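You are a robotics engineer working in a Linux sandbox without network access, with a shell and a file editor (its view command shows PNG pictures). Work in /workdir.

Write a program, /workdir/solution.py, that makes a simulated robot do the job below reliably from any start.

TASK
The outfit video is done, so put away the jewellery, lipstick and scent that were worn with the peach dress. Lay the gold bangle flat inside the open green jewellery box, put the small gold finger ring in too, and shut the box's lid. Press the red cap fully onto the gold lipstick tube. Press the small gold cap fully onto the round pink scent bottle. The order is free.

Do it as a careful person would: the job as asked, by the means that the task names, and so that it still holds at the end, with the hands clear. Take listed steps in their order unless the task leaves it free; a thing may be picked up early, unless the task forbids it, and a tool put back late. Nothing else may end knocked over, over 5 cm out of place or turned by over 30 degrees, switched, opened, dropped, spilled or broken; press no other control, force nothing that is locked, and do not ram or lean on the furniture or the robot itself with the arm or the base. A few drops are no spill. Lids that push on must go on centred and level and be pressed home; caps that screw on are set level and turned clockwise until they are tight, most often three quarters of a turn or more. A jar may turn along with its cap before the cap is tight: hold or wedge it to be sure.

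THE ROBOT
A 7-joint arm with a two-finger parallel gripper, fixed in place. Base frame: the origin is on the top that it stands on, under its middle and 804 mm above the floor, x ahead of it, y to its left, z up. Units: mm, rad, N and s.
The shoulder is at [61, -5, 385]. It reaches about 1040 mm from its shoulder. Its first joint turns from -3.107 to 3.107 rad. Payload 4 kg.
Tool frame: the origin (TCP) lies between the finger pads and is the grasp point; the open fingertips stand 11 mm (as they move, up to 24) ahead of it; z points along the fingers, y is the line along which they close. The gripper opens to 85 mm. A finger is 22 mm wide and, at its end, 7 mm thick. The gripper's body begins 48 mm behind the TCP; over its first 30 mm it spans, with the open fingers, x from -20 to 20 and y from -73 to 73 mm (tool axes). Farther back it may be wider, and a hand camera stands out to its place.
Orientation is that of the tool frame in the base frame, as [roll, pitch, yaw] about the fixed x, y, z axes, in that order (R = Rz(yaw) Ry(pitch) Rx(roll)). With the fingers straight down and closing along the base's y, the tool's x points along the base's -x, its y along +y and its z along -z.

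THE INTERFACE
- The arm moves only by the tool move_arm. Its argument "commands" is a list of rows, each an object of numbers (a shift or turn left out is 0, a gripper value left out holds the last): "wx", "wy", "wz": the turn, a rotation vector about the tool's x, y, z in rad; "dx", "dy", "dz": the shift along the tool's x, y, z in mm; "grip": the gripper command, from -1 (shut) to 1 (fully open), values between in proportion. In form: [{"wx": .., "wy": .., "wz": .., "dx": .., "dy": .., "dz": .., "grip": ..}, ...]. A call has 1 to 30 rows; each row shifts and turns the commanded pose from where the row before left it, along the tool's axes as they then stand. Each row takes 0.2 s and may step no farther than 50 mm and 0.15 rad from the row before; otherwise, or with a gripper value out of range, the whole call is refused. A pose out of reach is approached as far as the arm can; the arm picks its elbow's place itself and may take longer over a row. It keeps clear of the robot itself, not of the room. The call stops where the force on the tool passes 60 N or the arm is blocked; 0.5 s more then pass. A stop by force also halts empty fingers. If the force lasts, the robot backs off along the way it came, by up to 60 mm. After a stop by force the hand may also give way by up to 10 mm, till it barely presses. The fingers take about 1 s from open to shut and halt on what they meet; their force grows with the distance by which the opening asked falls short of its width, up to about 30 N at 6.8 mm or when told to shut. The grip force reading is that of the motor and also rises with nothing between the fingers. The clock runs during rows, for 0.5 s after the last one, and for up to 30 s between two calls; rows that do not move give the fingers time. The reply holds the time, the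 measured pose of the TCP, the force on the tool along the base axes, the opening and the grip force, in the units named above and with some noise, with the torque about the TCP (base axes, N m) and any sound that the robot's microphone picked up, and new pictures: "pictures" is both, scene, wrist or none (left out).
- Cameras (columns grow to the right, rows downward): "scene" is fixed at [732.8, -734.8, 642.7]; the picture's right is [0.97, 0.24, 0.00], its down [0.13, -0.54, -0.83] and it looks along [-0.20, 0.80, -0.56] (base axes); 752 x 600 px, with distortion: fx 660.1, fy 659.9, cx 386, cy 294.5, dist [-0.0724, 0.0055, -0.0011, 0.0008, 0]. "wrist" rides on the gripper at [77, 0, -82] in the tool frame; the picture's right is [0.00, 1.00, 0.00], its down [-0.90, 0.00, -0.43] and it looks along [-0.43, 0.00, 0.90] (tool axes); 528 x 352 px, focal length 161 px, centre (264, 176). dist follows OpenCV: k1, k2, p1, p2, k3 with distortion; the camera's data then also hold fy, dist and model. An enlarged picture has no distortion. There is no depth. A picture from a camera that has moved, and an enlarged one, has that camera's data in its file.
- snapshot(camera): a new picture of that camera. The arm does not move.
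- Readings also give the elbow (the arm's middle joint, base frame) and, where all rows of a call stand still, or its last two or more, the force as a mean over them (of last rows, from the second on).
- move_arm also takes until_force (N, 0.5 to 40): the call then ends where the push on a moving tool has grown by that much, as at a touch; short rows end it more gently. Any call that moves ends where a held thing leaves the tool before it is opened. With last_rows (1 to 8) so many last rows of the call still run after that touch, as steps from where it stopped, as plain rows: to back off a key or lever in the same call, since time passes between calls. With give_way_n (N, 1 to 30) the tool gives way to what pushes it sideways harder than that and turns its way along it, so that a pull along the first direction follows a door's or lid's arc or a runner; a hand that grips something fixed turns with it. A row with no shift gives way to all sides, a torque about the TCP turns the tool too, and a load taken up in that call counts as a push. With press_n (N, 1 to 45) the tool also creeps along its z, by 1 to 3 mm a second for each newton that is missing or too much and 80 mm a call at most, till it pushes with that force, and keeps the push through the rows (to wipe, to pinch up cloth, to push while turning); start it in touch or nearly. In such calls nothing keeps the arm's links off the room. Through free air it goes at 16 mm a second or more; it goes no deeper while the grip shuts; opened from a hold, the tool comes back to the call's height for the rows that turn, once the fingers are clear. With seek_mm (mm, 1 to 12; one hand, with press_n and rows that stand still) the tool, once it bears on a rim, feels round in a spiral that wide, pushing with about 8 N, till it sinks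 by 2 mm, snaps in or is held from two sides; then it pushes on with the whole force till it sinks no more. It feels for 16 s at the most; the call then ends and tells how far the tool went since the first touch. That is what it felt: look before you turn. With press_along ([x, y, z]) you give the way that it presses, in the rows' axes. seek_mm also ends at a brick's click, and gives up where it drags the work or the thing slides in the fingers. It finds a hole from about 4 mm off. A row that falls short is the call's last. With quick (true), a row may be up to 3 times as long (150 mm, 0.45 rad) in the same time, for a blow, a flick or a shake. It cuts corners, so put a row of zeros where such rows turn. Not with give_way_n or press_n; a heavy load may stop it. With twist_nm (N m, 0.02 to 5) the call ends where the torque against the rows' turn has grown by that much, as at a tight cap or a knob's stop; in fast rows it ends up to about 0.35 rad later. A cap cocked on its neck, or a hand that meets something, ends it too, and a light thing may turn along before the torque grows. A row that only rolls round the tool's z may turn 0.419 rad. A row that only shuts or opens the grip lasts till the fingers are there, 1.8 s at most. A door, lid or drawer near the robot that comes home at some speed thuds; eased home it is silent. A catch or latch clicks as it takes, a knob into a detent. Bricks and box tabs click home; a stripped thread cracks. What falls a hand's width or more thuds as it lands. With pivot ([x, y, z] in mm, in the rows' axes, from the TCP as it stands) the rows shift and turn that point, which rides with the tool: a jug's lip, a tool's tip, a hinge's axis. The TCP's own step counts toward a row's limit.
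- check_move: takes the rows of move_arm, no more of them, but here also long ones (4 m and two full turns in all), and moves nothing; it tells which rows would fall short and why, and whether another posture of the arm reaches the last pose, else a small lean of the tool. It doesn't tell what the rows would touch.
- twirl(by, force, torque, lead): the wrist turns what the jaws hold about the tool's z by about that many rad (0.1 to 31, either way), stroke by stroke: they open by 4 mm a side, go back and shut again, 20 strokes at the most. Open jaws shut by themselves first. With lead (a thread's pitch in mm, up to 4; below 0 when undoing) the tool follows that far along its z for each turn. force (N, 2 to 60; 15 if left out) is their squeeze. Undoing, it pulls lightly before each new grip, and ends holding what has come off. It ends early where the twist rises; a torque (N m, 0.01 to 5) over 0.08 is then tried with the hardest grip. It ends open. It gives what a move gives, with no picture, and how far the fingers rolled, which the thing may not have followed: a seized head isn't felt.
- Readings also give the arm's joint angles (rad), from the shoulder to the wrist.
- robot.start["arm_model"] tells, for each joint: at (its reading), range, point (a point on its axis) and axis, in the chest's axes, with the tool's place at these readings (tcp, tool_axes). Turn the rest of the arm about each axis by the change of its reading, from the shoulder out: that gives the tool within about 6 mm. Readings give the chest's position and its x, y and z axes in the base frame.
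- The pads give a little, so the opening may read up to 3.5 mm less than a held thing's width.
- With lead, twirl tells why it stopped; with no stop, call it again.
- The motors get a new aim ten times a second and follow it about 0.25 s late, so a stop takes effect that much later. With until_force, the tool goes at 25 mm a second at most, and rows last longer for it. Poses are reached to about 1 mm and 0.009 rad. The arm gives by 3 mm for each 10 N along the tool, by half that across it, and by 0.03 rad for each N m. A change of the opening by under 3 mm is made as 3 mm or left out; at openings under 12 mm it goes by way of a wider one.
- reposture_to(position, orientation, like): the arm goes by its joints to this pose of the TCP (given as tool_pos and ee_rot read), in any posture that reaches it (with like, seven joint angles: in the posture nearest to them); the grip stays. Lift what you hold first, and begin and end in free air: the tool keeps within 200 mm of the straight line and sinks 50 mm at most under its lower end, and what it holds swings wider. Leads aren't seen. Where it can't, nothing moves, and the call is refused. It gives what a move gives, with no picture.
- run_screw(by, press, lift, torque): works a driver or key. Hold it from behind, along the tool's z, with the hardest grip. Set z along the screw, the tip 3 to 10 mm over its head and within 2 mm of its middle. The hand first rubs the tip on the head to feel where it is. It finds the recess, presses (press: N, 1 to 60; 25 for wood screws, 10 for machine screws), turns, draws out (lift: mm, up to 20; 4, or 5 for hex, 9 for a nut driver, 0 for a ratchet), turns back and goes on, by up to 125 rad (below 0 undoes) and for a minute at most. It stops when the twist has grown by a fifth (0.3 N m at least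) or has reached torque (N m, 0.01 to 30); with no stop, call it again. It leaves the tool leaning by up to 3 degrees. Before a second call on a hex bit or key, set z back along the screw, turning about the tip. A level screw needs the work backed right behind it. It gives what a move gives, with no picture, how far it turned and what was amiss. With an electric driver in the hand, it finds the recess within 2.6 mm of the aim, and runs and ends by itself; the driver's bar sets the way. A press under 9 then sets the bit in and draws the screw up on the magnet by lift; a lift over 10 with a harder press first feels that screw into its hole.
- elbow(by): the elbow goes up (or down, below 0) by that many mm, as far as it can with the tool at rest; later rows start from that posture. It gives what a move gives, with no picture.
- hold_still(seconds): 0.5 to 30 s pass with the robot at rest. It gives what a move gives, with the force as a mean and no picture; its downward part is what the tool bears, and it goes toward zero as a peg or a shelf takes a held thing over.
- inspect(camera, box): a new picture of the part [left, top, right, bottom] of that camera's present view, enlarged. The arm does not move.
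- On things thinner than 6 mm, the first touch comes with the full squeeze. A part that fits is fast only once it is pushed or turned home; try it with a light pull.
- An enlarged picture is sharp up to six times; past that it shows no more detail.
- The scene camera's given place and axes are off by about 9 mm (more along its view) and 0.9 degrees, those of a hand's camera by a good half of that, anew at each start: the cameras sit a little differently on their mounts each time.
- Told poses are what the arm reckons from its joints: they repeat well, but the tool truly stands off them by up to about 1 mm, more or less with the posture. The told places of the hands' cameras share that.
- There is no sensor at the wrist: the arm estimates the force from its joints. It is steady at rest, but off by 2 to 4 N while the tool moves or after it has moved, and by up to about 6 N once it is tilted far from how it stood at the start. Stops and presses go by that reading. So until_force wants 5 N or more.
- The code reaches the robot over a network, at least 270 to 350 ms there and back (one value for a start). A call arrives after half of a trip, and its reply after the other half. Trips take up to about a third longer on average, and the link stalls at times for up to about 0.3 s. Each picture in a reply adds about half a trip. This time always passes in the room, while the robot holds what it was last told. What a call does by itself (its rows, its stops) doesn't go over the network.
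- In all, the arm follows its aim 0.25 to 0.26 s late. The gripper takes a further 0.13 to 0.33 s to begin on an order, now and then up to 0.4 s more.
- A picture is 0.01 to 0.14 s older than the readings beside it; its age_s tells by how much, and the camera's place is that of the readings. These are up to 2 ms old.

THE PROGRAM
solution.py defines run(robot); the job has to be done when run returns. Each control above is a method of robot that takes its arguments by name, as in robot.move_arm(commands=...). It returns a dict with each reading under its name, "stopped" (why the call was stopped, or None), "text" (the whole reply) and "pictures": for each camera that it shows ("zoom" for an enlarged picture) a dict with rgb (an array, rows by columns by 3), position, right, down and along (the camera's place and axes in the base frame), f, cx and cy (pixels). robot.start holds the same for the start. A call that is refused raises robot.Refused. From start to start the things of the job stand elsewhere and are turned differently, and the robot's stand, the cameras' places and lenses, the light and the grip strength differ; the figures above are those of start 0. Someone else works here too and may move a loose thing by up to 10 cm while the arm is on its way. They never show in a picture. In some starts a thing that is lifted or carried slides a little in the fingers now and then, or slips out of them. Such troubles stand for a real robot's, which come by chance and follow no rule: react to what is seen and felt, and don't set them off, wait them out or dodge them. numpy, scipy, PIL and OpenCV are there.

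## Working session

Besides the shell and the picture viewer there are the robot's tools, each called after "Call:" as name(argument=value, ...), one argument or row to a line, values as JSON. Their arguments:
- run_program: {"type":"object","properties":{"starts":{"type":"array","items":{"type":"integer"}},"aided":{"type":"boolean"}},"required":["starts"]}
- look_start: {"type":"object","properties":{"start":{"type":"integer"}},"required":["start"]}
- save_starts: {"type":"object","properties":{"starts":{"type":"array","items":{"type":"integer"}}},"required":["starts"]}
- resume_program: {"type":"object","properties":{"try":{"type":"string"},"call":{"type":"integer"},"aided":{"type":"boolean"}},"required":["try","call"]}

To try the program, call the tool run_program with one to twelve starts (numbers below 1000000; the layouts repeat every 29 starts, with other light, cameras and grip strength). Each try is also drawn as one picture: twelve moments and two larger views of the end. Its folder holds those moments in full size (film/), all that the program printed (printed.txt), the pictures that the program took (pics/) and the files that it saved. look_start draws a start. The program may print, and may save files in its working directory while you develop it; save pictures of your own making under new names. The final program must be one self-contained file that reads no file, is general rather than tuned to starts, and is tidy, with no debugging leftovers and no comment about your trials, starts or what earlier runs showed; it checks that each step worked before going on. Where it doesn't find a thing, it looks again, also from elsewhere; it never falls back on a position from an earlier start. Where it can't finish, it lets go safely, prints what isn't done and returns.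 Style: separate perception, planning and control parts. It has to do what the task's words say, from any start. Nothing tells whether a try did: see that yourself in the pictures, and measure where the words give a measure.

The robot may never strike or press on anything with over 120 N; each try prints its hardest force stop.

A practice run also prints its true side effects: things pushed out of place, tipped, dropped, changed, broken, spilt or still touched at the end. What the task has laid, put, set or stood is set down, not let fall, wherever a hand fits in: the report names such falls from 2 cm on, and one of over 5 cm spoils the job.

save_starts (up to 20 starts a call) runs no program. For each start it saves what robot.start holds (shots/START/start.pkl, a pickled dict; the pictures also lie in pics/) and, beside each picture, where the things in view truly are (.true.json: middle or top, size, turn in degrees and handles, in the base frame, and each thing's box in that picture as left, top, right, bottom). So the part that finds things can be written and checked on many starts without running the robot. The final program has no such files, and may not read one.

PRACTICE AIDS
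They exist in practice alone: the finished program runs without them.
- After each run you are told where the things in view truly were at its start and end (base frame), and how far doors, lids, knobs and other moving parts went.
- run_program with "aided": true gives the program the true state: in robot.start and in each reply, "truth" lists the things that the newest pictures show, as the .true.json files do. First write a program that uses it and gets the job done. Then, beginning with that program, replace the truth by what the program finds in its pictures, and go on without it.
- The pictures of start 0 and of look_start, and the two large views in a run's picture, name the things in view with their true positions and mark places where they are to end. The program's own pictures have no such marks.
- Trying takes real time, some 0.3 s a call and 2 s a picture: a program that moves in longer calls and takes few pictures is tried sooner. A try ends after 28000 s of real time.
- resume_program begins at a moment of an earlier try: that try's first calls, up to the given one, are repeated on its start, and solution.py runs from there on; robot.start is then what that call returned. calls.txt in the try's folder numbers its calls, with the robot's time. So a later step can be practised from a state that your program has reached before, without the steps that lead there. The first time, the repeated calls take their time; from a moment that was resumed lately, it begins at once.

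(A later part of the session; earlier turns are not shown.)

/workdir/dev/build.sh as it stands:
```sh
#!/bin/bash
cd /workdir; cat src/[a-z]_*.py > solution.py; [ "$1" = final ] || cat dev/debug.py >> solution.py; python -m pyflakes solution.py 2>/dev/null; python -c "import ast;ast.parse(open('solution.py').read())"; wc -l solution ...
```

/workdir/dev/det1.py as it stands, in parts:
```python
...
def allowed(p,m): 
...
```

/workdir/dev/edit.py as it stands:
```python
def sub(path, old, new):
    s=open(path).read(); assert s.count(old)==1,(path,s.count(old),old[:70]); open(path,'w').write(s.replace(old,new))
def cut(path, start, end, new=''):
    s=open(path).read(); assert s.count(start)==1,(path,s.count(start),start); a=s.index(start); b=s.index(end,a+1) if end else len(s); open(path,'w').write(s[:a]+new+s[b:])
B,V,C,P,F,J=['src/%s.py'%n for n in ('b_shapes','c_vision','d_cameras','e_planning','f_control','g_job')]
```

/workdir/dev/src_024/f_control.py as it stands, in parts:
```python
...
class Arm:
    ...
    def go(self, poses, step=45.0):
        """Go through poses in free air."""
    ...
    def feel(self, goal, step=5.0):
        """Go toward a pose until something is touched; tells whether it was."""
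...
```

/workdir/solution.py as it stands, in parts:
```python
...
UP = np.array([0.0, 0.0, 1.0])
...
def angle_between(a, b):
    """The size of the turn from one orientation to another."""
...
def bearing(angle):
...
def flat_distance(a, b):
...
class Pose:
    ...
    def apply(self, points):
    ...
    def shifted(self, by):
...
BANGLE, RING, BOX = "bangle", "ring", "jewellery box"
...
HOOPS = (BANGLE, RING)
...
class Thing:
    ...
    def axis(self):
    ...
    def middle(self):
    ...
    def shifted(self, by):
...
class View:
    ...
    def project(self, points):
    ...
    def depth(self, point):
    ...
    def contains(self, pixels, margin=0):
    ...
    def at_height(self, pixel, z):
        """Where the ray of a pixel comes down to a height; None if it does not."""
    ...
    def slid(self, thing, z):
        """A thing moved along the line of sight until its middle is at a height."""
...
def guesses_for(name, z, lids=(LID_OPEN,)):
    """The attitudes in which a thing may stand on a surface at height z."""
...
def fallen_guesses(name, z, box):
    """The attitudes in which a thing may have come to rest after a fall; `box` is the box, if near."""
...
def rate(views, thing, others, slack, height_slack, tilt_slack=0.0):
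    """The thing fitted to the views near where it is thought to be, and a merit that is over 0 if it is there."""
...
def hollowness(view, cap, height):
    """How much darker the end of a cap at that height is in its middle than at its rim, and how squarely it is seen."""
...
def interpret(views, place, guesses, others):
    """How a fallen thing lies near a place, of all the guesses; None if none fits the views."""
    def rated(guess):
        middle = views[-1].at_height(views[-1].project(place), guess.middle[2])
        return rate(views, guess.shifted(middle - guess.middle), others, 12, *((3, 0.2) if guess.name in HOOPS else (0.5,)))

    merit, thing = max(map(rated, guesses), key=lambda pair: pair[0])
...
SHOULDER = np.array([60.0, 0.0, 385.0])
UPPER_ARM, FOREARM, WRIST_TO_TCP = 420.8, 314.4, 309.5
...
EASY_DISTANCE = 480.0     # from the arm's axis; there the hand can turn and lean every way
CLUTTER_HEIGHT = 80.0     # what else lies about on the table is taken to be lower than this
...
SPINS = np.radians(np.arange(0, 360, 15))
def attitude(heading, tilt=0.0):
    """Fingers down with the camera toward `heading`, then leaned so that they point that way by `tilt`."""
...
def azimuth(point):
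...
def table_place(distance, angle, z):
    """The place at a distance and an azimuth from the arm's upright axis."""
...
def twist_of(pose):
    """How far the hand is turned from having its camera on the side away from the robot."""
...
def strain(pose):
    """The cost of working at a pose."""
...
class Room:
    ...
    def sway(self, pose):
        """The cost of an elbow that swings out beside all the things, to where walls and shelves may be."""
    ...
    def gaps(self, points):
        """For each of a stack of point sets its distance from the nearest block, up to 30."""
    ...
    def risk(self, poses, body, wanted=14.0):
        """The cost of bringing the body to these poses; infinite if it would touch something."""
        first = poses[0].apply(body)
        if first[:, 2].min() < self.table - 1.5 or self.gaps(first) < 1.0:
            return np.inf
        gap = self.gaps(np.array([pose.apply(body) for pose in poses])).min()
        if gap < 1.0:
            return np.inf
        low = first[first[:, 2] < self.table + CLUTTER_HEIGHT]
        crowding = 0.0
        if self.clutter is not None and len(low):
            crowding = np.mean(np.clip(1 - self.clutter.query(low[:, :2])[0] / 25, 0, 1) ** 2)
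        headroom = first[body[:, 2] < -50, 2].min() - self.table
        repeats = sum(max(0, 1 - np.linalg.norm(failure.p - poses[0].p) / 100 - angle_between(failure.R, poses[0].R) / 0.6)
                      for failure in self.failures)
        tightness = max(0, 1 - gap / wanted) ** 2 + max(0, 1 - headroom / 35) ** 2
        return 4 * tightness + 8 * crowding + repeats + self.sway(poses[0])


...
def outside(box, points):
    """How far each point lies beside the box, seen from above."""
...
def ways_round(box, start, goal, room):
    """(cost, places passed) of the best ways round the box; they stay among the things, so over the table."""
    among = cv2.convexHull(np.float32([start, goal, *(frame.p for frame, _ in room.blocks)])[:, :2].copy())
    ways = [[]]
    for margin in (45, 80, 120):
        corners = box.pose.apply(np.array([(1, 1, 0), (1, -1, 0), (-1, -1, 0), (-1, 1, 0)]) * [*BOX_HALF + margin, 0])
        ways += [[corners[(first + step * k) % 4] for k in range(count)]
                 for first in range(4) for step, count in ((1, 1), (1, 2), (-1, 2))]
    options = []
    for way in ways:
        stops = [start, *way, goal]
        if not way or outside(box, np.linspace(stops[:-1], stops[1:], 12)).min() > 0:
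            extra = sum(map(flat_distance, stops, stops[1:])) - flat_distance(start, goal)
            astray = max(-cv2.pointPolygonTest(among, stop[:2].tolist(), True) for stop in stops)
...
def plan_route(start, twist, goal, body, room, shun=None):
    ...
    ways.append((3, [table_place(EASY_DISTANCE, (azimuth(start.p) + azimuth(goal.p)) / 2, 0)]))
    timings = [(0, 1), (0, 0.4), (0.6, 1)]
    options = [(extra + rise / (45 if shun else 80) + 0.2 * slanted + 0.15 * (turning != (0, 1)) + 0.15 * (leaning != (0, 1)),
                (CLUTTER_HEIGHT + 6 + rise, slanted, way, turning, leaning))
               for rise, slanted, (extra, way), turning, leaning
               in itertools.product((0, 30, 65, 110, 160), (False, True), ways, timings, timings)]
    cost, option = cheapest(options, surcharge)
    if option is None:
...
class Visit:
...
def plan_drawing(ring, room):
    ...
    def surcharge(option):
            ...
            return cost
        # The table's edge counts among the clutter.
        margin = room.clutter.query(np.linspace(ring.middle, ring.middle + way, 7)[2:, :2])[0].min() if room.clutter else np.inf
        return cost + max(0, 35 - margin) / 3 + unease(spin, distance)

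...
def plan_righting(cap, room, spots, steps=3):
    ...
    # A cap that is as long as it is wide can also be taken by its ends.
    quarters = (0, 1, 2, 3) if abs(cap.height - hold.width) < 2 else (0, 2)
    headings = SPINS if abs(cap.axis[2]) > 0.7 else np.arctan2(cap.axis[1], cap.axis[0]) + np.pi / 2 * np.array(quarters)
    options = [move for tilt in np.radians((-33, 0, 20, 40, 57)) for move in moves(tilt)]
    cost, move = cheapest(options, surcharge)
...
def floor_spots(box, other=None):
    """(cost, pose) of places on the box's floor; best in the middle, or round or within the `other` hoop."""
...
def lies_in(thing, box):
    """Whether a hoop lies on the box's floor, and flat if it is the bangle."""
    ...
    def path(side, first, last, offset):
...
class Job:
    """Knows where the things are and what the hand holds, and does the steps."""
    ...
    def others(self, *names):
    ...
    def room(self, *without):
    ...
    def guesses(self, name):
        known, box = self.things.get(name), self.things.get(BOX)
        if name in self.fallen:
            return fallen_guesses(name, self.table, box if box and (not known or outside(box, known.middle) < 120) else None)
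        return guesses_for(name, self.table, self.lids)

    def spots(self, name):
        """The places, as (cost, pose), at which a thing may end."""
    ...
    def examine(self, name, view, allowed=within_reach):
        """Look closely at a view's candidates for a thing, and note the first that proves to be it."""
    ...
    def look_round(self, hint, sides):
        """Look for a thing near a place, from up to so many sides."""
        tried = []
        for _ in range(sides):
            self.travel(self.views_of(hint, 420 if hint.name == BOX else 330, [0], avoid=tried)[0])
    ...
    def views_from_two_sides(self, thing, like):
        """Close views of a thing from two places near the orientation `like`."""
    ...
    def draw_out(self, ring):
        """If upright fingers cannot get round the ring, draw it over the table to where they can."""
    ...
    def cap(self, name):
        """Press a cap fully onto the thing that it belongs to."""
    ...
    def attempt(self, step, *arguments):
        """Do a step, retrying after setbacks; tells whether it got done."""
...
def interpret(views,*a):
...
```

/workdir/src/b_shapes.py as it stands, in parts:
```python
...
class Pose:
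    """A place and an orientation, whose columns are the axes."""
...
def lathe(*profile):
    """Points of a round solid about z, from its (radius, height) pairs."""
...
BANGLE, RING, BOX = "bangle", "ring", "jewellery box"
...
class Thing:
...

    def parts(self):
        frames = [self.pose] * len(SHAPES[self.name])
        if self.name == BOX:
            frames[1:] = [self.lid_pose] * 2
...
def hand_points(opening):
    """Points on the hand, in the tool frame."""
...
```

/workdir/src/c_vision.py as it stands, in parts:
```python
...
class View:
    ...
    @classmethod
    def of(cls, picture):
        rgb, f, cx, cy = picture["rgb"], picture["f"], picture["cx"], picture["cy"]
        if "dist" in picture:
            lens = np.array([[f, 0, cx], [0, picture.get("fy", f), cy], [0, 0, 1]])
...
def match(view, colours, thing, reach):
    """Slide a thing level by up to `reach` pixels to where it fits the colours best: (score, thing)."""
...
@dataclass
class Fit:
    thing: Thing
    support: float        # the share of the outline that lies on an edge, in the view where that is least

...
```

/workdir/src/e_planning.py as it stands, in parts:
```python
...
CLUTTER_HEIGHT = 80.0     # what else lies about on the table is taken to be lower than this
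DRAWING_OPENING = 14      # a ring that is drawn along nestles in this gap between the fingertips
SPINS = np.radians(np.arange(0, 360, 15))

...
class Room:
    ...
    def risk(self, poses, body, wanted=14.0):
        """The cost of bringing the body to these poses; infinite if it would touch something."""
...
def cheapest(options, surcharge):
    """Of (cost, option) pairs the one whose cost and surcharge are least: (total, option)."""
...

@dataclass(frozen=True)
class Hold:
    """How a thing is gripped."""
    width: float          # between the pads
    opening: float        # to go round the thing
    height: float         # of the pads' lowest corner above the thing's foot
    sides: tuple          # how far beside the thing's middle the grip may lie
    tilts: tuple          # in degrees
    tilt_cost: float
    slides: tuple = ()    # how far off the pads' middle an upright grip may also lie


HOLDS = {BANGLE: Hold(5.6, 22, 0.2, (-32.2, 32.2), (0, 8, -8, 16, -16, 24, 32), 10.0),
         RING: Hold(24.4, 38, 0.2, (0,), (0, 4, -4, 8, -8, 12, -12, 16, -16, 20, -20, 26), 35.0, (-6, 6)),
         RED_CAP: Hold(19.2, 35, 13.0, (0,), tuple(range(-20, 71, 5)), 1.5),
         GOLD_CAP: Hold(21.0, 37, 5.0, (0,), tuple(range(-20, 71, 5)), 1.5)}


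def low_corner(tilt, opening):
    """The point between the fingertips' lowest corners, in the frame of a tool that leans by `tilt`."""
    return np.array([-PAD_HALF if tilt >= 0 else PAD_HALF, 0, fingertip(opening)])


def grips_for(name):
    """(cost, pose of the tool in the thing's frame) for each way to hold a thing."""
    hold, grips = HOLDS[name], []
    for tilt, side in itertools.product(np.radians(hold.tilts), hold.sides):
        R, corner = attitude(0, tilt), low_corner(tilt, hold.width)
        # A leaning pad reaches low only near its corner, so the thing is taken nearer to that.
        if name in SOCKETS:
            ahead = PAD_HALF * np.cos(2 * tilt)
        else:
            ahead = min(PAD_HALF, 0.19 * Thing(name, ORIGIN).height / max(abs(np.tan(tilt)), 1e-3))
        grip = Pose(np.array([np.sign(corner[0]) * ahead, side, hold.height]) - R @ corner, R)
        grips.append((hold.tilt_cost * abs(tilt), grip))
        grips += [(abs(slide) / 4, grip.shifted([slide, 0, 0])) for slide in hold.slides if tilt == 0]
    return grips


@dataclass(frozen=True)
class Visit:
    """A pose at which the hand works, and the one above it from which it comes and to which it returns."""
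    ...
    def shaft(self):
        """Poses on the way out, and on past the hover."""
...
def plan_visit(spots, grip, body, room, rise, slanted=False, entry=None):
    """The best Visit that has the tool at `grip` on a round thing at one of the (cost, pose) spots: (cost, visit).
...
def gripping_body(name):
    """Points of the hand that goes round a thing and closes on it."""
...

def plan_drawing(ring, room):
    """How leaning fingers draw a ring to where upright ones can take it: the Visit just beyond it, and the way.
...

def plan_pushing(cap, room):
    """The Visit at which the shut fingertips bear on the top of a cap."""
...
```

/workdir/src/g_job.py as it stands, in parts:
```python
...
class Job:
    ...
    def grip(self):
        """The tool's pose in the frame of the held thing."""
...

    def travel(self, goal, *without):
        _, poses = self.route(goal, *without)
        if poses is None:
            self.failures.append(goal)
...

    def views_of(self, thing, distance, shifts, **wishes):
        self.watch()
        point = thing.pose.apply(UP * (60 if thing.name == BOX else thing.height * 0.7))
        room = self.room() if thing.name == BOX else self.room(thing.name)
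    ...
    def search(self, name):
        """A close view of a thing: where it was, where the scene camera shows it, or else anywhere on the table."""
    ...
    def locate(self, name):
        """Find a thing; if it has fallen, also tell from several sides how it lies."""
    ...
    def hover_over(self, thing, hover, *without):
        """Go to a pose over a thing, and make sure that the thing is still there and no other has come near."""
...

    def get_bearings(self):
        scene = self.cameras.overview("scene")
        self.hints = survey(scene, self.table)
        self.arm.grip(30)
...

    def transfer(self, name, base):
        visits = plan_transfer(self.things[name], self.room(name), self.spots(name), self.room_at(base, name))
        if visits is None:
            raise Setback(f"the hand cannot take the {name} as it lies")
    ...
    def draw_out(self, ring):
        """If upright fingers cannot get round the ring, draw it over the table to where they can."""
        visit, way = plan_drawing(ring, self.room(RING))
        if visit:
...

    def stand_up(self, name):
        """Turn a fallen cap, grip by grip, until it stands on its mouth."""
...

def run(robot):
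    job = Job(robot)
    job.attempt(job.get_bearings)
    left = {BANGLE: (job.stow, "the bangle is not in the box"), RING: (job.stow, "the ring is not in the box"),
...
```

```bash
cd /workdir && dev/build.sh final && awk 'length>120{print FILENAME":"FNR": "length}' src/*.py | wc -l; awk 'length>120{print FILENAME":"FNR": "$0}' src/*.py; python - <<'E'
import re,ast,collections
s=open('solution.py').read(); t=ast.parse(s)
names=[n.name for n in ast.walk(t) if isinstance(n,(ast.FunctionDef,ast.ClassDef))]+[x.id for n in t.body if isinstance(n,ast.Assign) for tt in n.targets for x in ast.walk(tt) if isinstance(x,ast.Name)]
print([n for n in names if len(re.findall(r'\b'+n+r'\b',s))<2])
print([n for n,c in collections.Counter(names).items() if c>1])
E
grep -n -B3 -A3 '^$' solution.py | grep -c XXX; python - <<'E'
import re
s=open('/workdir/solution.py').read()
print([s[:m.start()].count('\n') for m in re.finditer(r'\n\n\n\n',s)])
E
```

```text
1990 solution.py
26
src/c_vision.py:159:         if allowed(thing.middle, 0) and all(flat_distance(thing.middle, other.middle) > thing.radius for _, other in best):
src/d_cameras.py:81:     return np.mean([view.contains(pixel) and all(cv2.pointPolygonTest(hull, pixel.tolist(), False) < 0 for hull in hulls)
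src/d_cameras.py:107:     return result.support > (0.3 if thing.name == BOX else 0.45) and flat_distance(result.thing.middle, thing.middle) < tolerance
src/d_cameras.py:125:         return rate(views, guess.shifted(middle - guess.middle), others, 12, *((3, 0.2) if guess.name in HOOPS else (0.5,)))
src/d_cameras.py:133:         (hollow, _), height = max(((hollowness(view, thing, height), height) for view in views for height in (0, thing.height)),
src/d_cameras.py:158:         cv2.circle(explained, tuple(np.round(view.project(point)).astype(int).tolist()), int(view.f * 5 / view.depth(point)), 1, -1)
src/e_planning.py:58:     slope = np.arctan2(wrist[2] - SHOULDER[2], out) - np.arccos((FOREARM ** 2 + span ** 2 - UPPER_ARM ** 2) / (2 * FOREARM * span))
src/e_planning.py:59:     along, under = (pose.R[:, 2] @ (bearing(azimuth(wrist)) * np.cos(a) + UP * np.sin(a)) for a in (slope, slope - np.pi / 2))
src/e_planning.py:123:         repeats = sum(max(0, 1 - np.linalg.norm(failure.p - poses[0].p) / 100 - angle_between(failure.R, poses[0].R) / 0.6)
src/e_planning.py:162:     count = int(np.hypot(marks[-1], goal.p[2] - start.p[2]) / 30 + (abs(last - first) + np.linalg.norm(swing)) / 0.13) + 1
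src/e_planning.py:230:     options = [(extra + rise / (45 if shun else 80) + 0.2 * slanted + 0.15 * (turning != (0, 1)) + 0.15 * (leaning != (0, 1)),
src/e_planning.py:248:     attitudes = [attitude(azimuth(point) + spin, tilt) for spin in SPINS[::2] for tilt in np.radians(np.arange(-30, 61, 10))]
src/e_planning.py:255:             off = abs(np.arccos(-ray[2]) - slant) * 3 + 0.5 * abs(twist_of(poses[0])) if like is None else angle_between(R, like) * 3
src/e_planning.py:339:         return [self.pose.shifted(share * (self.hover.p - self.pose.p)) for share in (0, 0.2, 0.4, 0.6, 0.8, 1, 1.4, 1.8)]
src/e_planning.py:376:     """The best Visit that puts a thing, held at `grip` and brought from `origin`, at one of the spots: (cost, visit)."""
src/e_planning.py:421:         margin = room.clutter.query(np.linspace(ring.middle, ring.middle + way, 7)[2:, :2])[0].min() if room.clutter else np.inf
src/e_planning.py:425:     for tilt, spin, distance in itertools.product(np.radians((16, -16, 28, -28, 40, -40, 52, -52)), SPINS, (20, 30, 45, 65, 90)):
src/e_planning.py:456:     """A pose at one of the offsets from a hover, from which the hand can come in; `wish` gives a pose's further cost."""
src/e_planning.py:462:     options = [(strain(pose) + (flat_distance(pose.p, hover.p) + flat_distance(pose.p, start.p)) / 200, pose) for pose in poses]
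src/e_planning.py:511:     headings = SPINS if abs(cap.axis[2]) > 0.7 else np.arctan2(cap.axis[1], cap.axis[0]) + np.pi / 2 * np.array(quarters)
src/e_planning.py:552:     for side, first, last, offset in itertools.product((1, -1), (0.45, 0.3, 0.15, 0.07, 0), (0, -0.15, -0.3, 0.15), (5, 7)):
src/f_control.py:90:             self.reading = self.robot.reposture_to(position=table_place(EASY_DISTANCE, angle, 360).tolist(), orientation=[np.pi, 0.0, angle],
src/g_job.py:69:             return fallen_guesses(name, self.table, box if box and (not known or outside(box, known.middle) < 120) else None)
src/g_job.py:77:         return floor_spots(box, next((hoop for hoop in self.others(name) if hoop.name in HOOPS and lies_in(hoop, box)), None))
src/g_job.py:139:             close = self.examine(hint.name, view, lambda point, margin: flat_distance(point, hint.middle) < 170 + margin)
src/g_job.py:405:         hoop = interpret(self.views_from_two_sides(flat, self.arm.pose.R), thought.middle, [flat, thought], self.others(name))
['run', '__matmul__']
['hand_screens', 'shifted', '__init__', 'close_up', 'surcharge', 'grip']
0
[]
```

```bash
cd /workdir && cp -r src dev/src_025 && python - <<'E'
import sys; sys.path.insert(0,'dev')
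from edit import *
sub(V,'''        if allowed(thing.middle, 0) and all(flat_distance(thing.middle, other.middle) > thing.radius for _, other in best):
''','''        is_new = all(flat_distance(thing.middle, other.middle) > thing.radius for _, other in best)
        if is_new and allowed(thing.middle, 0):
''')
sub(C,'''    return np.mean([view.contains(pixel) and all(cv2.pointPolygonTest(hull, pixel.tolist(), False) < 0 for hull in hulls)
                    for pixel in view.project(points)])
''','''    pixels = view.project(points)
    free = [all(cv2.pointPolygonTest(hull, pixel, False) < 0 for hull in hulls) for pixel in pixels.tolist()]
    return np.mean(view.contains(pixels) & free)
''')
sub(C,'''    return result.support > (0.3 if thing.name == BOX else 0.45) and flat_distance(result.thing.middle, thing.middle) < tolerance
''','''    is_seen = result.support > (0.3 if thing.name == BOX else 0.45)
    return is_seen and flat_distance(result.thing.middle, thing.middle) < tolerance
''')
sub(C,'''        middle = views[-1].at_height(views[-1].project(place), guess.middle[2])
        return rate(views, guess.shifted(middle - guess.middle), others, 12, *((3, 0.2) if guess.name in HOOPS else (0.5,)))
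''','''        height_slack, tilt_slack = (3, 0.2) if guess.name in HOOPS else (0.5, 0)
        placed = views[-1].slid(guess.shifted(place - guess.middle), guess.middle[2])
        return rate(views, placed, others, 12, height_slack, tilt_slack)
''')
sub(C,'''        (hollow, _), height = max(((hollowness(view, thing, height), height) for view in views for height in (0, thing.height)),
                                  key=lambda pair: pair[0][1])
''','''        ends = [(*hollowness(view, thing, height), height) for view in views for height in (0, thing.height)]
        hollow, _, height = max(ends, key=lambda end: end[1])
''')
sub(C,'''        cv2.circle(explained, tuple(np.round(view.project(point)).astype(int).tolist()), int(view.f * 5 / view.depth(point)), 1, -1)
''','''        pixel = np.round(view.project(point)).astype(int).tolist()
        cv2.circle(explained, pixel, int(view.f * 5 / view.depth(point)), 1, -1)
''')
sub(P,'''    slope = np.arctan2(wrist[2] - SHOULDER[2], out) - np.arccos((FOREARM ** 2 + span ** 2 - UPPER_ARM ** 2) / (2 * FOREARM * span))
    along, under = (pose.R[:, 2] @ (bearing(azimuth(wrist)) * np.cos(a) + UP * np.sin(a)) for a in (slope, slope - np.pi / 2))
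''','''    bend = np.arccos((FOREARM ** 2 + span ** 2 - UPPER_ARM ** 2) / (2 * FOREARM * span))
    slope, outward = np.arctan2(wrist[2] - SHOULDER[2], out) - bend, bearing(azimuth(wrist))
    along, under = (pose.R[:, 2] @ (outward * np.cos(a) + UP * np.sin(a)) for a in (slope, slope - np.pi / 2))
''')
sub(P,'''        first = poses[0].apply(body)
        if first''','''        pose = poses[0]
        first = pose.apply(body)
        if first''')
sub(P,'''        gap = self.gaps(np.array([pose.apply(body) for pose in poses])).min()
''','''        gap = self.gaps(np.array([each.apply(body) for each in poses])).min()
''')
sub(P,'''failure.p - poses[0].p) / 100 - angle_between(failure.R, poses[0].R) / 0.6)''','''failure.p - pose.p) / 100 - angle_between(failure.R, pose.R) / 0.6)''')
sub(P,'''repeats + self.sway(poses[0])''','''repeats + self.sway(pose)''')
sub(P,'''    count = int(np.hypot(marks[-1], goal.p[2] - start.p[2]) / 30 + (abs(last - first) + np.linalg.norm(swing)) / 0.13) + 1
''','''    length, turns = np.hypot(marks[-1], goal.p[2] - start.p[2]), abs(last - first) + np.linalg.norm(swing)
    count = int(length / 30 + turns / 0.13) + 1
''')
sub(P,'''    timings = [(0, 1), (0, 0.4), (0.6, 1)]
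    options = [(extra + rise / (45 if shun else 80) + 0.2 * slanted + 0.15 * (turning != (0, 1)) + 0.15 * (leaning != (0, 1)),
                (CLUTTER_HEIGHT + 6 + rise, slanted, way, turning, leaning))
               for rise, slanted, (extra, way), turning, leaning
               in itertools.product((0, 30, 65, 110, 160), (False, True), ways, timings, timings)]
''','''    timings = {(0, 1): 0, (0, 0.4): 0.15, (0.6, 1): 0.15}
    options = [(extra + rise / (45 if shun else 80) + 0.2 * slanted + timings[turning] + timings[leaning],
                (CLUTTER_HEIGHT + 6 + rise, slanted, way, turning, leaning))
               for rise, slanted, (extra, way), turning, leaning
               in itertools.product((0, 30, 65, 110, 160), (False, True), ways, timings, timings)]
''')
sub(P,'''    attitudes = [attitude(azimuth(point) + spin, tilt) for spin in SPINS[::2] for tilt in np.radians(np.arange(-30, 61, 10))]
''','''    tilts = np.radians(np.arange(-30, 61, 10))
    attitudes = [attitude(azimuth(point) + spin, tilt) for spin in SPINS[::2] for tilt in tilts]
''')
sub(P,'''            off = abs(np.arccos(-ray[2]) - slant) * 3 + 0.5 * abs(twist_of(poses[0])) if like is None else angle_between(R, like) * 3
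''','''            if like is None:
                off = 3 * abs(np.arccos(-ray[2]) - slant) + 0.5 * abs(twist_of(poses[0]))
            else:
                off = 3 * angle_between(R, like)
''')
sub(P,'''        return [self.pose.shifted(share * (self.hover.p - self.pose.p)) for share in (0, 0.2, 0.4, 0.6, 0.8, 1, 1.4, 1.8)]
''','''        way = self.hover.p - self.pose.p
        return [self.pose.shifted(share * way) for share in (0, 0.2, 0.4, 0.6, 0.8, 1, 1.4, 1.8)]
''')
sub(P,'''    """The best Visit that puts a thing, held at `grip` and brought from `origin`, at one of the spots: (cost, visit)."""
''','''    """The best (cost, Visit) that puts a thing, held at `grip` and brought from `origin`, at one of the spots."""
''')
sub(P,'''        # The table's edge counts among the clutter.
        margin = room.clutter.query(np.linspace(ring.middle, ring.middle + way, 7)[2:, :2])[0].min() if room.clutter else np.inf
''','''        track = np.linspace(ring.middle, ring.middle + way, 7)[2:, :2]
        margin = room.clutter.query(track)[0].min() if room.clutter else np.inf    # the table's edge counts as clutter
''')
sub(P,'''    options = []
    for tilt, spin, distance in itertools.product(np.radians((16, -16, 28, -28, 40, -40, 52, -52)), SPINS, (20, 30, 45, 65, 90)):
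''','''    options, tilts = [], np.radians((16, -16, 28, -28, 40, -40, 52, -52))
    for tilt, spin, distance in itertools.product(tilts, SPINS, (20, 30, 45, 65, 90)):
''')
sub(P,'''    """A pose at one of the offsets from a hover, from which the hand can come in; `wish` gives a pose's further cost."""
''','''    """A pose at one of the offsets from a hover, from which the hand can come in; `wish` adds to a pose's cost."""
''')
sub(P,'''    options = [(strain(pose) + (flat_distance(pose.p, hover.p) + flat_distance(pose.p, start.p)) / 200, pose) for pose in poses]
''','''    options = [(strain(pose) + (flat_distance(start.p, pose.p) + flat_distance(pose.p, hover.p)) / 200, pose)
               for pose in poses]
''')
sub(P,'''    quarters = (0, 1, 2, 3) if abs(cap.height - hold.width) < 2 else (0, 2)
    headings = SPINS if abs(cap.axis[2]) > 0.7 else np.arctan2(cap.axis[1], cap.axis[0]) + np.pi / 2 * np.array(quarters)
''','''    quarters = np.array((0, 1, 2, 3) if abs(cap.height - hold.width) < 2 else (0, 2))
    headings = SPINS if abs(cap.axis[2]) > 0.7 else np.arctan2(cap.axis[1], cap.axis[0]) + np.pi / 2 * quarters
''')
sub(P,'''    options = []
    for side, first, last, offset in itertools.product((1, -1), (0.45, 0.3, 0.15, 0.07, 0), (0, -0.15, -0.3, 0.15), (5, 7)):
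''','''    options, first_leans, last_leans = [], (0.45, 0.3, 0.15, 0.07, 0), (0, -0.15, -0.3, 0.15)
    for side, first, last, offset in itertools.product((1, -1), first_leans, last_leans, (5, 7)):
''')
sub(F,'''            self.reading = self.robot.reposture_to(position=table_place(EASY_DISTANCE, angle, 360).tolist(), orientation=[np.pi, 0.0, angle],
                                                   like=[angle, 0.45, 0.0, 1.45, 0.0, 1.25, 0.0])
''','''            self.reading = self.robot.reposture_to(position=table_place(EASY_DISTANCE, angle, 360).tolist(),
                                                   orientation=[np.pi, 0.0, angle],
                                                   like=[angle, 0.45, 0.0, 1.45, 0.0, 1.25, 0.0])
''')
sub(J,'''        known, box = self.things.get(name), self.things.get(BOX)
        if name in self.fallen:
            return fallen_guesses(name, self.table, box if box and (not known or outside(box, known.middle) < 120) else None)
        return guesses_for(name, self.table, self.lids)
''','''        """The attitudes in which a thing is looked for."""
        if name not in self.fallen:
            return guesses_for(name, self.table, self.lids)
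        known, box = self.things.get(name), self.things.get(BOX)
        is_far_from_box = box and known and outside(box, known.middle) >= 120
        return fallen_guesses(name, self.table, None if is_far_from_box else box)
''')
sub(J,'''        return floor_spots(box, next((hoop for hoop in self.others(name) if hoop.name in HOOPS and lies_in(hoop, box)), None))
''','''        return floor_spots(box, *(hoop for hoop in self.others(name) if hoop.name in HOOPS and lies_in(hoop, box)))
''')
sub(J,'''        tried = []
        for _ in range(sides):''','''        def is_near(point, margin):
            return flat_distance(point, hint.middle) < 170 + margin

        tried = []
        for _ in range(sides):''')
sub(J,'''self.examine(hint.name, view, lambda point, margin: flat_distance(point, hint.middle) < 170 + margin)''','''self.examine(hint.name, view, is_near)''')
sub(J,'''        hoop = interpret(self.views_from_two_sides(flat, self.arm.pose.R), thought.middle, [flat, thought], self.others(name))
''','''        views = self.views_from_two_sides(flat, self.arm.pose.R)
        hoop = interpret(views, thought.middle, [flat, thought], self.others(name))
''')
E
awk 'length>120{print FILENAME":"FNR": "$0}' src/*.py; dev/build.sh; for f in src/[c-g]*.py; do echo "== $f"; head -4 $f | cut -c1-100; done; python - <<'E'
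import ast
t=ast.parse(open('/workdir/solution.py').read().split('# ---------------- dev only')[0])
def walk(n,pre=''):
    for x in n.body:
        if isinstance(x,ast.ClassDef):
            if not ast.get_docstring(x): print('class',x.name,end=', ')
            walk(x,x.name+'.')
        elif isinstance(x,ast.FunctionDef) and not ast.get_docstring(x) and x.end_lineno-x.lineno>3: print(pre+x.name,end=', ')
walk(t)
E
```

```text
2106 solution.py
== src/c_vision.py
# ======================================================================================
# Perception
# ======================================================================================

== src/d_cameras.py
def guesses_for(name, z, lids=(LID_OPEN,)):
    """The attitudes in which a thing may stand on a surface at height z."""
    if name == BOX:
        return [Thing(name, level(UP * z, yaw), lid) for yaw in np.radians(np.arange(0, 360, 15)) fo
== src/e_planning.py
# ======================================================================================
# Planning
# ======================================================================================

== src/f_control.py
# ======================================================================================
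# Control
# ======================================================================================

== src/g_job.py
# ======================================================================================
# The job
# ======================================================================================

Thing.parts, View.of, class Fit, Cameras.__init__, Room.__init__, Job.__init__, Job.travel, Job.views_of, Job.get_bearings, Job.transfer, run, 
```

```bash
cd /workdir && python - <<'E'
import sys; sys.path.insert(0,'dev')
from edit import *
sub(B,'''    def parts(self):
''','''    def parts(self):
        """(colour, points) of each convex part, where it is now."""
''')
sub(V,'''    def of(cls, picture):
''','''    def of(cls, picture):
        """The view of a picture as the robot gives it."""
''')
sub(V,'''class Fit:
''','''class Fit:
    """A thing as fitted to some views."""
''')
sub(J,'''    def travel(self, goal, *without):
''','''    def travel(self, goal, *without):
        """Take the hand to a pose, clear of all the things but those named."""
''')
sub(J,'''    def views_of(self, thing, distance, shifts, **wishes):
''','''    def views_of(self, thing, distance, shifts, **wishes):
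        """Poses from which to look at a thing."""
''')
sub(J,'''    def get_bearings(self):
''','''    def get_bearings(self):
        """Find all the things, and measure how the two cameras sit."""
''')
sub(J,'''    def transfer(self, name, base):
''','''    def transfer(self, name, base):
        """The Visits that pick a thing up and put it in its place on `base`."""
''')
sub(J,'''def run(robot):
''','''def run(robot):
    """Do each step that is due, come back to those that failed, and tell what is left undone."""
''')
E
dev/build.sh; python - <<'E'
import glob,re,collections
C=collections.Counter(); n=0; seen=set()
for f in sorted(glob.glob('/workdir/runs/01[5-9]_start*/log.txt')+glob.glob('/workdir/runs/02[0-9]_start*/log.txt')):
    if '022_' in f: continue
    n+=1; cur=None; ev=[]
    for l in open(f):
        m=re.match(r'> (stow|cap|shut_lid) (.*?) #',l)
        if m: cur=m[2]
        if 'left the tool' in l and l.startswith('   #'):
            p=re.search(r'\[(.*?)\]',l)[1]; ev.append((cur,'OUT z=%s'%p.split(',')[2]))
        elif 'SLID' in l: 
            m=re.search(r'REL (.*?) \[(.*?)\] believed \[(.*?)\]',l); 
            if max(abs(float(a)-float(b)) for a,b in zip(m[2].split(),m[3].split()))<12: ev.append((cur,'slid'))
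    if ev: print(f.split('/')[-2],ev)
print(n)
E
```

```text
2114 solution.py
016_start14 [('bangle', 'slid'), ('bangle', 'slid'), ('ring', 'slid')]
016_start20 [('ring', 'OUT z= 273.0'), ('red cap', 'slid'), ('red cap', 'slid'), ('red cap', 'slid'), ('red cap', 'slid'), ('red cap', 'slid')]
016_start5 [('bangle', 'slid'), ('bangle', 'slid'), ('ring', 'OUT z= 106.1'), ('ring', 'OUT z= 105.8'), ('ring', 'slid'), ('ring', 'slid'), ('ring', 'slid'), ('ring', 'slid'), ('ring', 'OUT z= 95.6')]
017_start15 [('ring', 'OUT z= 29.1'), ('ring', 'OUT z= 29.6'), ('gold cap', 'slid')]
017_start5 [('bangle', 'slid'), ('ring', 'OUT z= 106.0'), ('ring', 'slid'), ('gold cap', 'slid')]
018_start12 [(None, 'OUT z= 40.7'), (None, 'OUT z= 42.6'), (None, 'OUT z= 26.6'), (None, 'slid'), (None, 'OUT z= 34.5'), (None, 'OUT z= 40.6')]
019_start10 [('red cap', 'OUT z= 89.5')]
019_start13 [('red cap', 'OUT z= 120.6')]
019_start15 [('ring', 'OUT z= 29.1'), ('ring', 'OUT z= 30.0'), ('ring', 'OUT z= 28.6'), ('ring', 'OUT z= 29.0'), ('ring', 'OUT z= 177.5'), ('gold cap', 'slid')]
019_start8 [('bangle', 'slid'), ('ring', 'OUT z= 140.6')]
020_start15 [('bangle', 'slid'), ('bangle', 'slid'), ('ring', 'OUT z= 77.0')]
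020_start17 [('gold cap', 'slid')]
020_start18 [('bangle', 'OUT z= 42.2'), ('bangle', 'slid'), ('bangle', 'slid'), ('bangle', 'slid'), ('ring', 'OUT z= 110.2'), ('ring', 'slid')]
020_start19 [('ring', 'OUT z= 150.7'), ('ring', 'OUT z= 38.6')]
020_start8 [('gold cap', 'slid')]
021_start12 [('ring', 'OUT z= 172.7'), ('ring', 'OUT z= 41.9'), ('ring', 'slid'), ('ring', 'OUT z= 35.4')]
021_start21 [('gold cap', 'slid')]
021_start23 [('gold cap', 'slid')]
021_start26 [('bangle', 'slid'), ('bangle', 'slid')]
023_start29 [('ring', 'OUT z= 36.5')]
023_start31 [('bangle', 'slid'), ('ring', 'OUT z= 105.6'), ('ring', 'OUT z= 107.1'), ('ring', 'slid')]
023_start32 [('bangle', 'slid'), ('bangle', 'slid')]
023_start37 [('ring', 'slid')]
023_start44 [('bangle', 'slid'), ('bangle', 'slid'), ('ring', 'slid'), ('red cap', 'OUT z= 122.2'), ('red cap', 'slid'), ('red cap', 'slid'), ('red cap', 'slid'), ('gold cap', 'slid')]
023_start52 [('ring', 'slid')]
023_start55 [('bangle', 'slid'), ('bangle', 'slid')]
024_start101 [('red cap', 'slid')]
024_start103 [('ring', 'OUT z= 71.8')]
024_start105 [('bangle', 'slid'), ('ring', 'OUT z= 78.5')]
024_start106 [('bangle', 'slid'), ('bangle', 'slid'), ('ring', 'OUT z= 217.1')]
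024_start111 [('bangle', 'slid'), ('bangle', 'slid')]
025_start103 [('bangle', 'slid'), ('bangle', 'slid'), ('ring', 'OUT z= 56.5')]
025_start110 [('ring', 'OUT z= 90.2'), ('ring', 'OUT z= 105.0')]
025_start112 [('ring', 'OUT z= 105.4'), ('gold cap', 'slid'), ('gold cap', 'slid')]
025_start114 [('ring', 'OUT z= 38.3')]
025_start116 [('bangle', 'slid'), ('ring', 'slid'), ('gold cap', 'slid')]
025_start119 [('ring', 'slid'), ('gold cap', 'slid')]
65
```

```bash
cd /workdir && python - <<'E'
import glob,re,collections,numpy as np
for f in sorted(glob.glob('/workdir/runs/01[69]_start*/log.txt')+glob.glob('/workdir/runs/02[01345]_start*/log.txt')):
    L=open(f).read().split('\n'); box=None
    for i,l in enumerate(L):
        m=re.search(r'fit jewellery box 2 sup \S+ \[(.*?)\]',l)
        if m: box=np.array(m[1].split(),float)
        if 'left the tool' in l and l.startswith('   #'):
            p=np.array(re.search(r'\[(.*?)\]',l)[1].split(','),float)
            for k in L[i:i+40]:
                m=re.search(r"interpret \(array\(\[(.*?)\]\), 'axis', array\(\[(.*?)\]\)",k)
                if m:
                    q=np.array(m[1].split(','),float); print(f.split('/')[-2],l.split()[0],'z',p[2],'rolled %.0f'%np.linalg.norm((q-p)[:2]),'end z %.0f'%q[2],'axis z',m[2].split(',')[2],'from box %.0f'%np.linalg.norm((q-box)[:2])); break
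            else: print(f.split('/')[-2],l.split()[0],'z',p[2],'no interpret')
E
```

```text
016_start20 #127 z 273.0 rolled 25 end z 5 axis z   1.   from box 67
016_start5 #124 z 106.1 rolled 23 end z -3 axis z   1.   from box 125
016_start5 #161 z 105.8 rolled 27 end z -3 axis z   1.   from box 115
016_start5 #216 z 95.6 rolled 13 end z -0 axis z   1.   from box 3
019_start10 #170 z 89.5 rolled 31 end z 6 axis z  0.   from box 249
019_start13 #169 z 120.6 rolled 19 end z 16 axis z  1. from box 356
019_start15 #130 z 29.1 no interpret
019_start15 #153 z 30.0 no interpret
019_start15 #176 z 28.6 no interpret
019_start15 #199 z 29.0 no interpret
019_start15 #227 z 177.5 rolled 615 end z 14 axis z   0.12 from box 463
019_start8 #272 z 140.6 rolled 42 end z 1 axis z  1. from box 268
020_start15 #121 z 77.0 rolled 13 end z 1 axis z  1. from box 120
020_start18 #76 z 42.2 rolled 32 end z 2 axis z  1. from box 516
020_start18 #155 z 110.2 rolled 7 end z 2 axis z  1. from box 193
020_start19 #110 z 150.7 rolled 48 end z -3 axis z  1. from box 109
020_start19 #145 z 38.6 rolled 17 end z -3 axis z  1. from box 108
021_start12 #107 z 172.7 rolled 13 end z 1 axis z  1. from box 328
021_start12 #135 z 41.9 rolled 33 end z 2 axis z  1. from box 347
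021_start12 #173 z 35.4 rolled 2 end z 8 axis z  1. from box 14
023_start29 #112 z 36.5 rolled 1 end z -3 axis z  1. from box 172
023_start31 #112 z 105.6 rolled 53 end z -3 axis z  1. from box 147
023_start31 #139 z 107.1 rolled 8 end z -3 axis z  1. from box 121
023_start44 #192 z 122.2 rolled 129 end z 10 axis z  -0.   from box 177
024_start103 #126 z 71.8 rolled 28 end z 9 axis z   0.44 from box 69
024_start105 #129 z 78.5 rolled 39 end z 1 axis z  1. from box 153
024_start106 #125 z 217.1 rolled 15 end z -3 axis z  1. from box 107
025_start103 #130 z 56.5 rolled 4 end z 2 axis z  1. from box 10
025_start110 #125 z 90.2 rolled 112 end z -4 axis z  1. from box 223
025_start110 #162 z 105.0 rolled 42 end z -4 axis z  1. from box 180
025_start112 #122 z 105.4 rolled 42 end z -3 axis z  1. from box 136
025_start114 #124 z 38.3 rolled 9 end z -3 axis z  1. from box 149
```

```bash
cd /workdir/dev && cat map1.py && export OMP_NUM_THREADS=1 && (timeout 550 python map1.py 16 > /tmp/map16.txt & timeout 550 python map1.py 18 > /tmp/map18.txt; wait; cat /tmp/map16.txt /tmp/map18.txt)
```

```text
from lay import *
s=int(sys.argv[1])
T,z0=fullT(s); th={n:true_thing(T,n,z0) for n in TN if TN[n] in T}; box=th[BOX]
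room=Room.among(z0,[t for n,t in th.items() if n not in HOOPS]); spots=floor_spots(box)
print('layout',s)
for x in (130,100,80,67,33,15,0,-15,-33,-67,-72,-85,-110):
    o=''
    for y in (-120,-100,-92.2,-57,-30,0,30,57,92.2,100,120):
        inside=abs(x)<34 and abs(y)<58
        r=Thing(RING,level(box.pose.apply([x,y,BOX_FLOOR*inside])))
        if inside:
            v=plan_transfer(r,room,[(0,r.pose)],room)
        else:
            v,w=plan_drawing(r,room)
            if v: o+='   D'; continue
            v=plan_transfer(r,room,spots,room)
        o+='   X' if not v else '%4s'%(('i' if inside else '')+str(round(np.degrees(np.arccos(min(1,-v[0].pose.R[2,2]))))))
    print('%4d'%x,o,flush=True)
layout 16
 130    0   0   4   D   D   D   D   D   0   0   0
 100    4   D   D   D   D   D   D   D   D   D   0
  80    0   D   X   X   X   X   X   X   X   D   0
  67    0  26   X   X   X   X   X   X   X   X   0
  33    0   0   X   X   X   X   X   X   X   4   0
  15    0   4   X   X   X i12   X   X   X   0   0
   0    0   0   X   X   X  i0  i8   X   X   0   0
 -15    4   0   X   X   X  i0   X   X   0   0   0
 -33    4   4   X   X   X   X   X   X   0   0   0
 -67    D   D   8   X   X   X   X   0   0   0   0
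 -72    D   D   8   4   0   0   0   0   0   0   0
 -85    D   D   D   4   0   0   0   0   0   0   0
-110    D   D   D   D   4   0   0   0   0   0   0
layout 18
 130    0   0   0   D   D   D   D   D   4   0   0
 100    0   D   D   D   D   D   D   D   D   D   4
  80    0   D   X   X   X   X   X   X   X   D   0
  67    0   X   X   X   X   X   X   X   X  26   0
  33    0   0   X   X   X   X   X   X   X   0   0
  15    0   0   X   X   X i12   X   X   X   0   0
   0    0   0   X   X   X  i0   X   X   X   0   0
 -15    0   0   0   X   X  i0   X   X   X   0   0
 -33    0   0   0   X   X   X   X   X   0   0   0
 -67    0   0   0   0   X   X   X   0   0   0   0
 -72    0   0   0   0   0   0   0   0   0   0   0
 -85    0   0   0   0   0   0   0   0   0   0   0
-110    0   0   0   0   0   0   0   0   0   0   4
```

```bash
cd /workdir && cp -r src dev/src_025b && python - <<'E'
import sys; sys.path.insert(0,'dev')
from edit import *
cut(P,'def plan_drawing(ring, room):','def plan_pushing(cap, room):','''@dataclass(frozen=True)
class Drawing:
    """How leaning fingertips draw the ring over the table: their opening, where they come down, and the way."""
    opening: int
    visit: Visit
    way: np.ndarray


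def plan_drawing(ring, room):
    """The Drawing that takes a ring to where upright fingers can grip it; None if not needed, or not possible."""
    upright = [(cost, grip) for cost, grip in grips_for(RING) if grip.R[2, 2] < -np.cos(0.1)]
    core = ring.middle + lathe((ring.radius - 4, 0))

    @lru_cache(maxsize=None)
    def unease(*way):
        spot = ring.pose.shifted(way)
        return min(plan_visit([(cost, spot)], grip, gripping_body(RING), room, 19)[0] for cost, grip in upright)

    def surcharge(drawing):
        visit, way = drawing.visit, drawing.way
        if room.gaps(np.linspace(core, core + way, 20)).min() < 0.5:
            return np.inf
        poses = [*visit.shaft(), visit.pose.shifted(way / 2), visit.pose.shifted(way)]
        cost = room.risk(poses, hand_points(drawing.opening))
        if cost == np.inf:
            return cost
        track = np.linspace(ring.middle, ring.middle + way, 7)[2:, :2]
        margin = room.clutter.query(track)[0].min() if room.clutter else np.inf    # the table's edge counts as clutter
        return cost + max(0, 35 - margin) / 3 + unease(*way)

    # The ring nestles between parted fingertips beyond it; where there is no room for that, shut ones hook into it.
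    manners = [(0, 14, ring.radius + 4, tilt) for tilt in np.radians((16, -16, 28, -28, 40, -40, 52, -52))]
    manners += [(3, 0, -2.5, tilt) for tilt in np.radians((30, -30, 42, -42, 52, 60))]
    options = []
    for (cost, opening, beyond, tilt), spin, distance in itertools.product(manners, SPINS, (20, 30, 45, 65, 90)):
        R, way = attitude(spin + np.pi * (tilt > 0), tilt), distance * bearing(spin)
        pose = Pose(ring.pose.p - beyond * bearing(spin) - R @ low_corner(tilt, opening), R)
        effort = distance / 20 + abs(tilt) + strain(pose) + strain(pose.shifted(way))
        options.append((cost + effort, Drawing(opening, Visit(pose, pose.shifted(-25 * R[:, 2])), way)))
    as_it_lies = unease(0, 0, 0)
    cost, drawing = cheapest(options, surcharge) if as_it_lies > 6 else (np.inf, None)
    return drawing if cost < as_it_lies else None


''')
sub(P,'''DRAWING_OPENING = 14      # a ring that is drawn along nestles in this gap between the fingertips
''','')
cut(J,'        visit, way = plan_drawing(','    def stand_up(','''        drawing = plan_drawing(ring, self.room(RING))
        if drawing:
            visit = drawing.visit
            self.arm.grip(drawing.opening)
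            self.hover_over(ring, visit.hover, RING)
            self.arm.feel(visit.pose.shifted(UP * -6))
            self.arm.go([self.arm.pose.shifted(drawing.way - UP * 0.5)], 5)
            self.arm.go([self.arm.pose.shifted(visit.hover.p - visit.pose.p)], 10)
            self.things[RING] = ring.shifted(drawing.way)
            self.locate(RING)

''')
sub('dev/map1.py','''            v,w=plan_drawing(r,room)
            if v: o+='   D'; continue''','''            v=plan_drawing(r,room)
            if v: o+='   D' if v.opening else ' H%2d'%round(np.degrees(np.arccos(-v.visit.pose.R[2,2]))); continue''')
sub('dev/map1.py','(130,100,80,67,33,15,0,-15,-33,-67,-72,-85,-110)','(90,80,67,33,0,-33,-67)')
sub('dev/map1.py','(-120,-100,-92.2,-57,-30,0,30,57,92.2,100,120)','(-100,-92.2,-57,0,57,92.2,100)')
E
grep -n DRAWING_OPENING src/*.py; cd dev; export OMP_NUM_THREADS=1; time (timeout 550 python map1.py 16 > /tmp/map16.txt & timeout 550 python map1.py 18 > /tmp/map18.txt; wait; cat /tmp/map16.txt /tmp/map18.txt)
```

```text
layout 16
  90    D H30 H30 H42 H30 H30   D
  80  H42 H42 H42 H42 H42 H30 H30
  67  H42 H42 H60 H60 H60 H30 H30
  33    0 H60   X   X   X H60   4
   0    0 H60   X  i0   X H60   0
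 -33    4 H60   X   X   X   0   0
 -67    D H52   X   X   0   0   0
layout 18
  90  H30 H30 H30 H42 H30   D   D
  80  H30 H30 H42 H42 H42 H42 H42
  67  H30 H52   X H60 H60 H42 H42
  33    0   X   X   X   X H60   0
   0    0   X   X  i0   X   X   0
 -33    0   0   X   X   X   0   0
 -67    0   0   0 H60   0   0   0
real	1m13.339s
user	2m16.812s
sys	0m0.106s
```

```bash
cd /workdir && python - <<'E'
import sys; sys.path.insert(0,'dev')
from edit import *
sub(P,'Visit(pose, pose.shifted(-25 * R[:, 2]))','Visit(pose, pose.shifted(-35 * R[:, 2]))')
E
dev/build.sh; python - <<'E'
s=open('/workdir/solution.py').read()
s=s.replace("    options = []\n    for (cost, opening, beyond, tilt), spin, distance in itertools.product(manners, SPINS, (20, 30, 45, 65, 90)):","    options = []; manners=[(0,0,-2.5,np.radians(_TILT[0]))]\n    for (cost, opening, beyond, tilt), spin, distance in itertools.product(manners, SPINS, (30,)):")
s=s.replace("as_it_lies = unease(0, 0, 0)","as_it_lies = np.inf")
s+='''
_TILT=[0]
def _run(robot):
    job=Job(robot); job.attempt(job.get_bearings)
    def one():
        r=job.locate(RING); d=plan_drawing(r,job.room(RING))
        if not d: print(_TILT,'no plan'); return
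        job.draw_out(r); print(_TILT,'way',d.way[:2].round(),'moved',(job.things[RING].middle-r.middle)[:2].round(1))
    for t in (30,-30,42,-42,52,60):
        _TILT[0]=t; job.attempt(one)
'''
open('/workdir/solution.py','w').write(s)
E
```

```text
2123 solution.py
```

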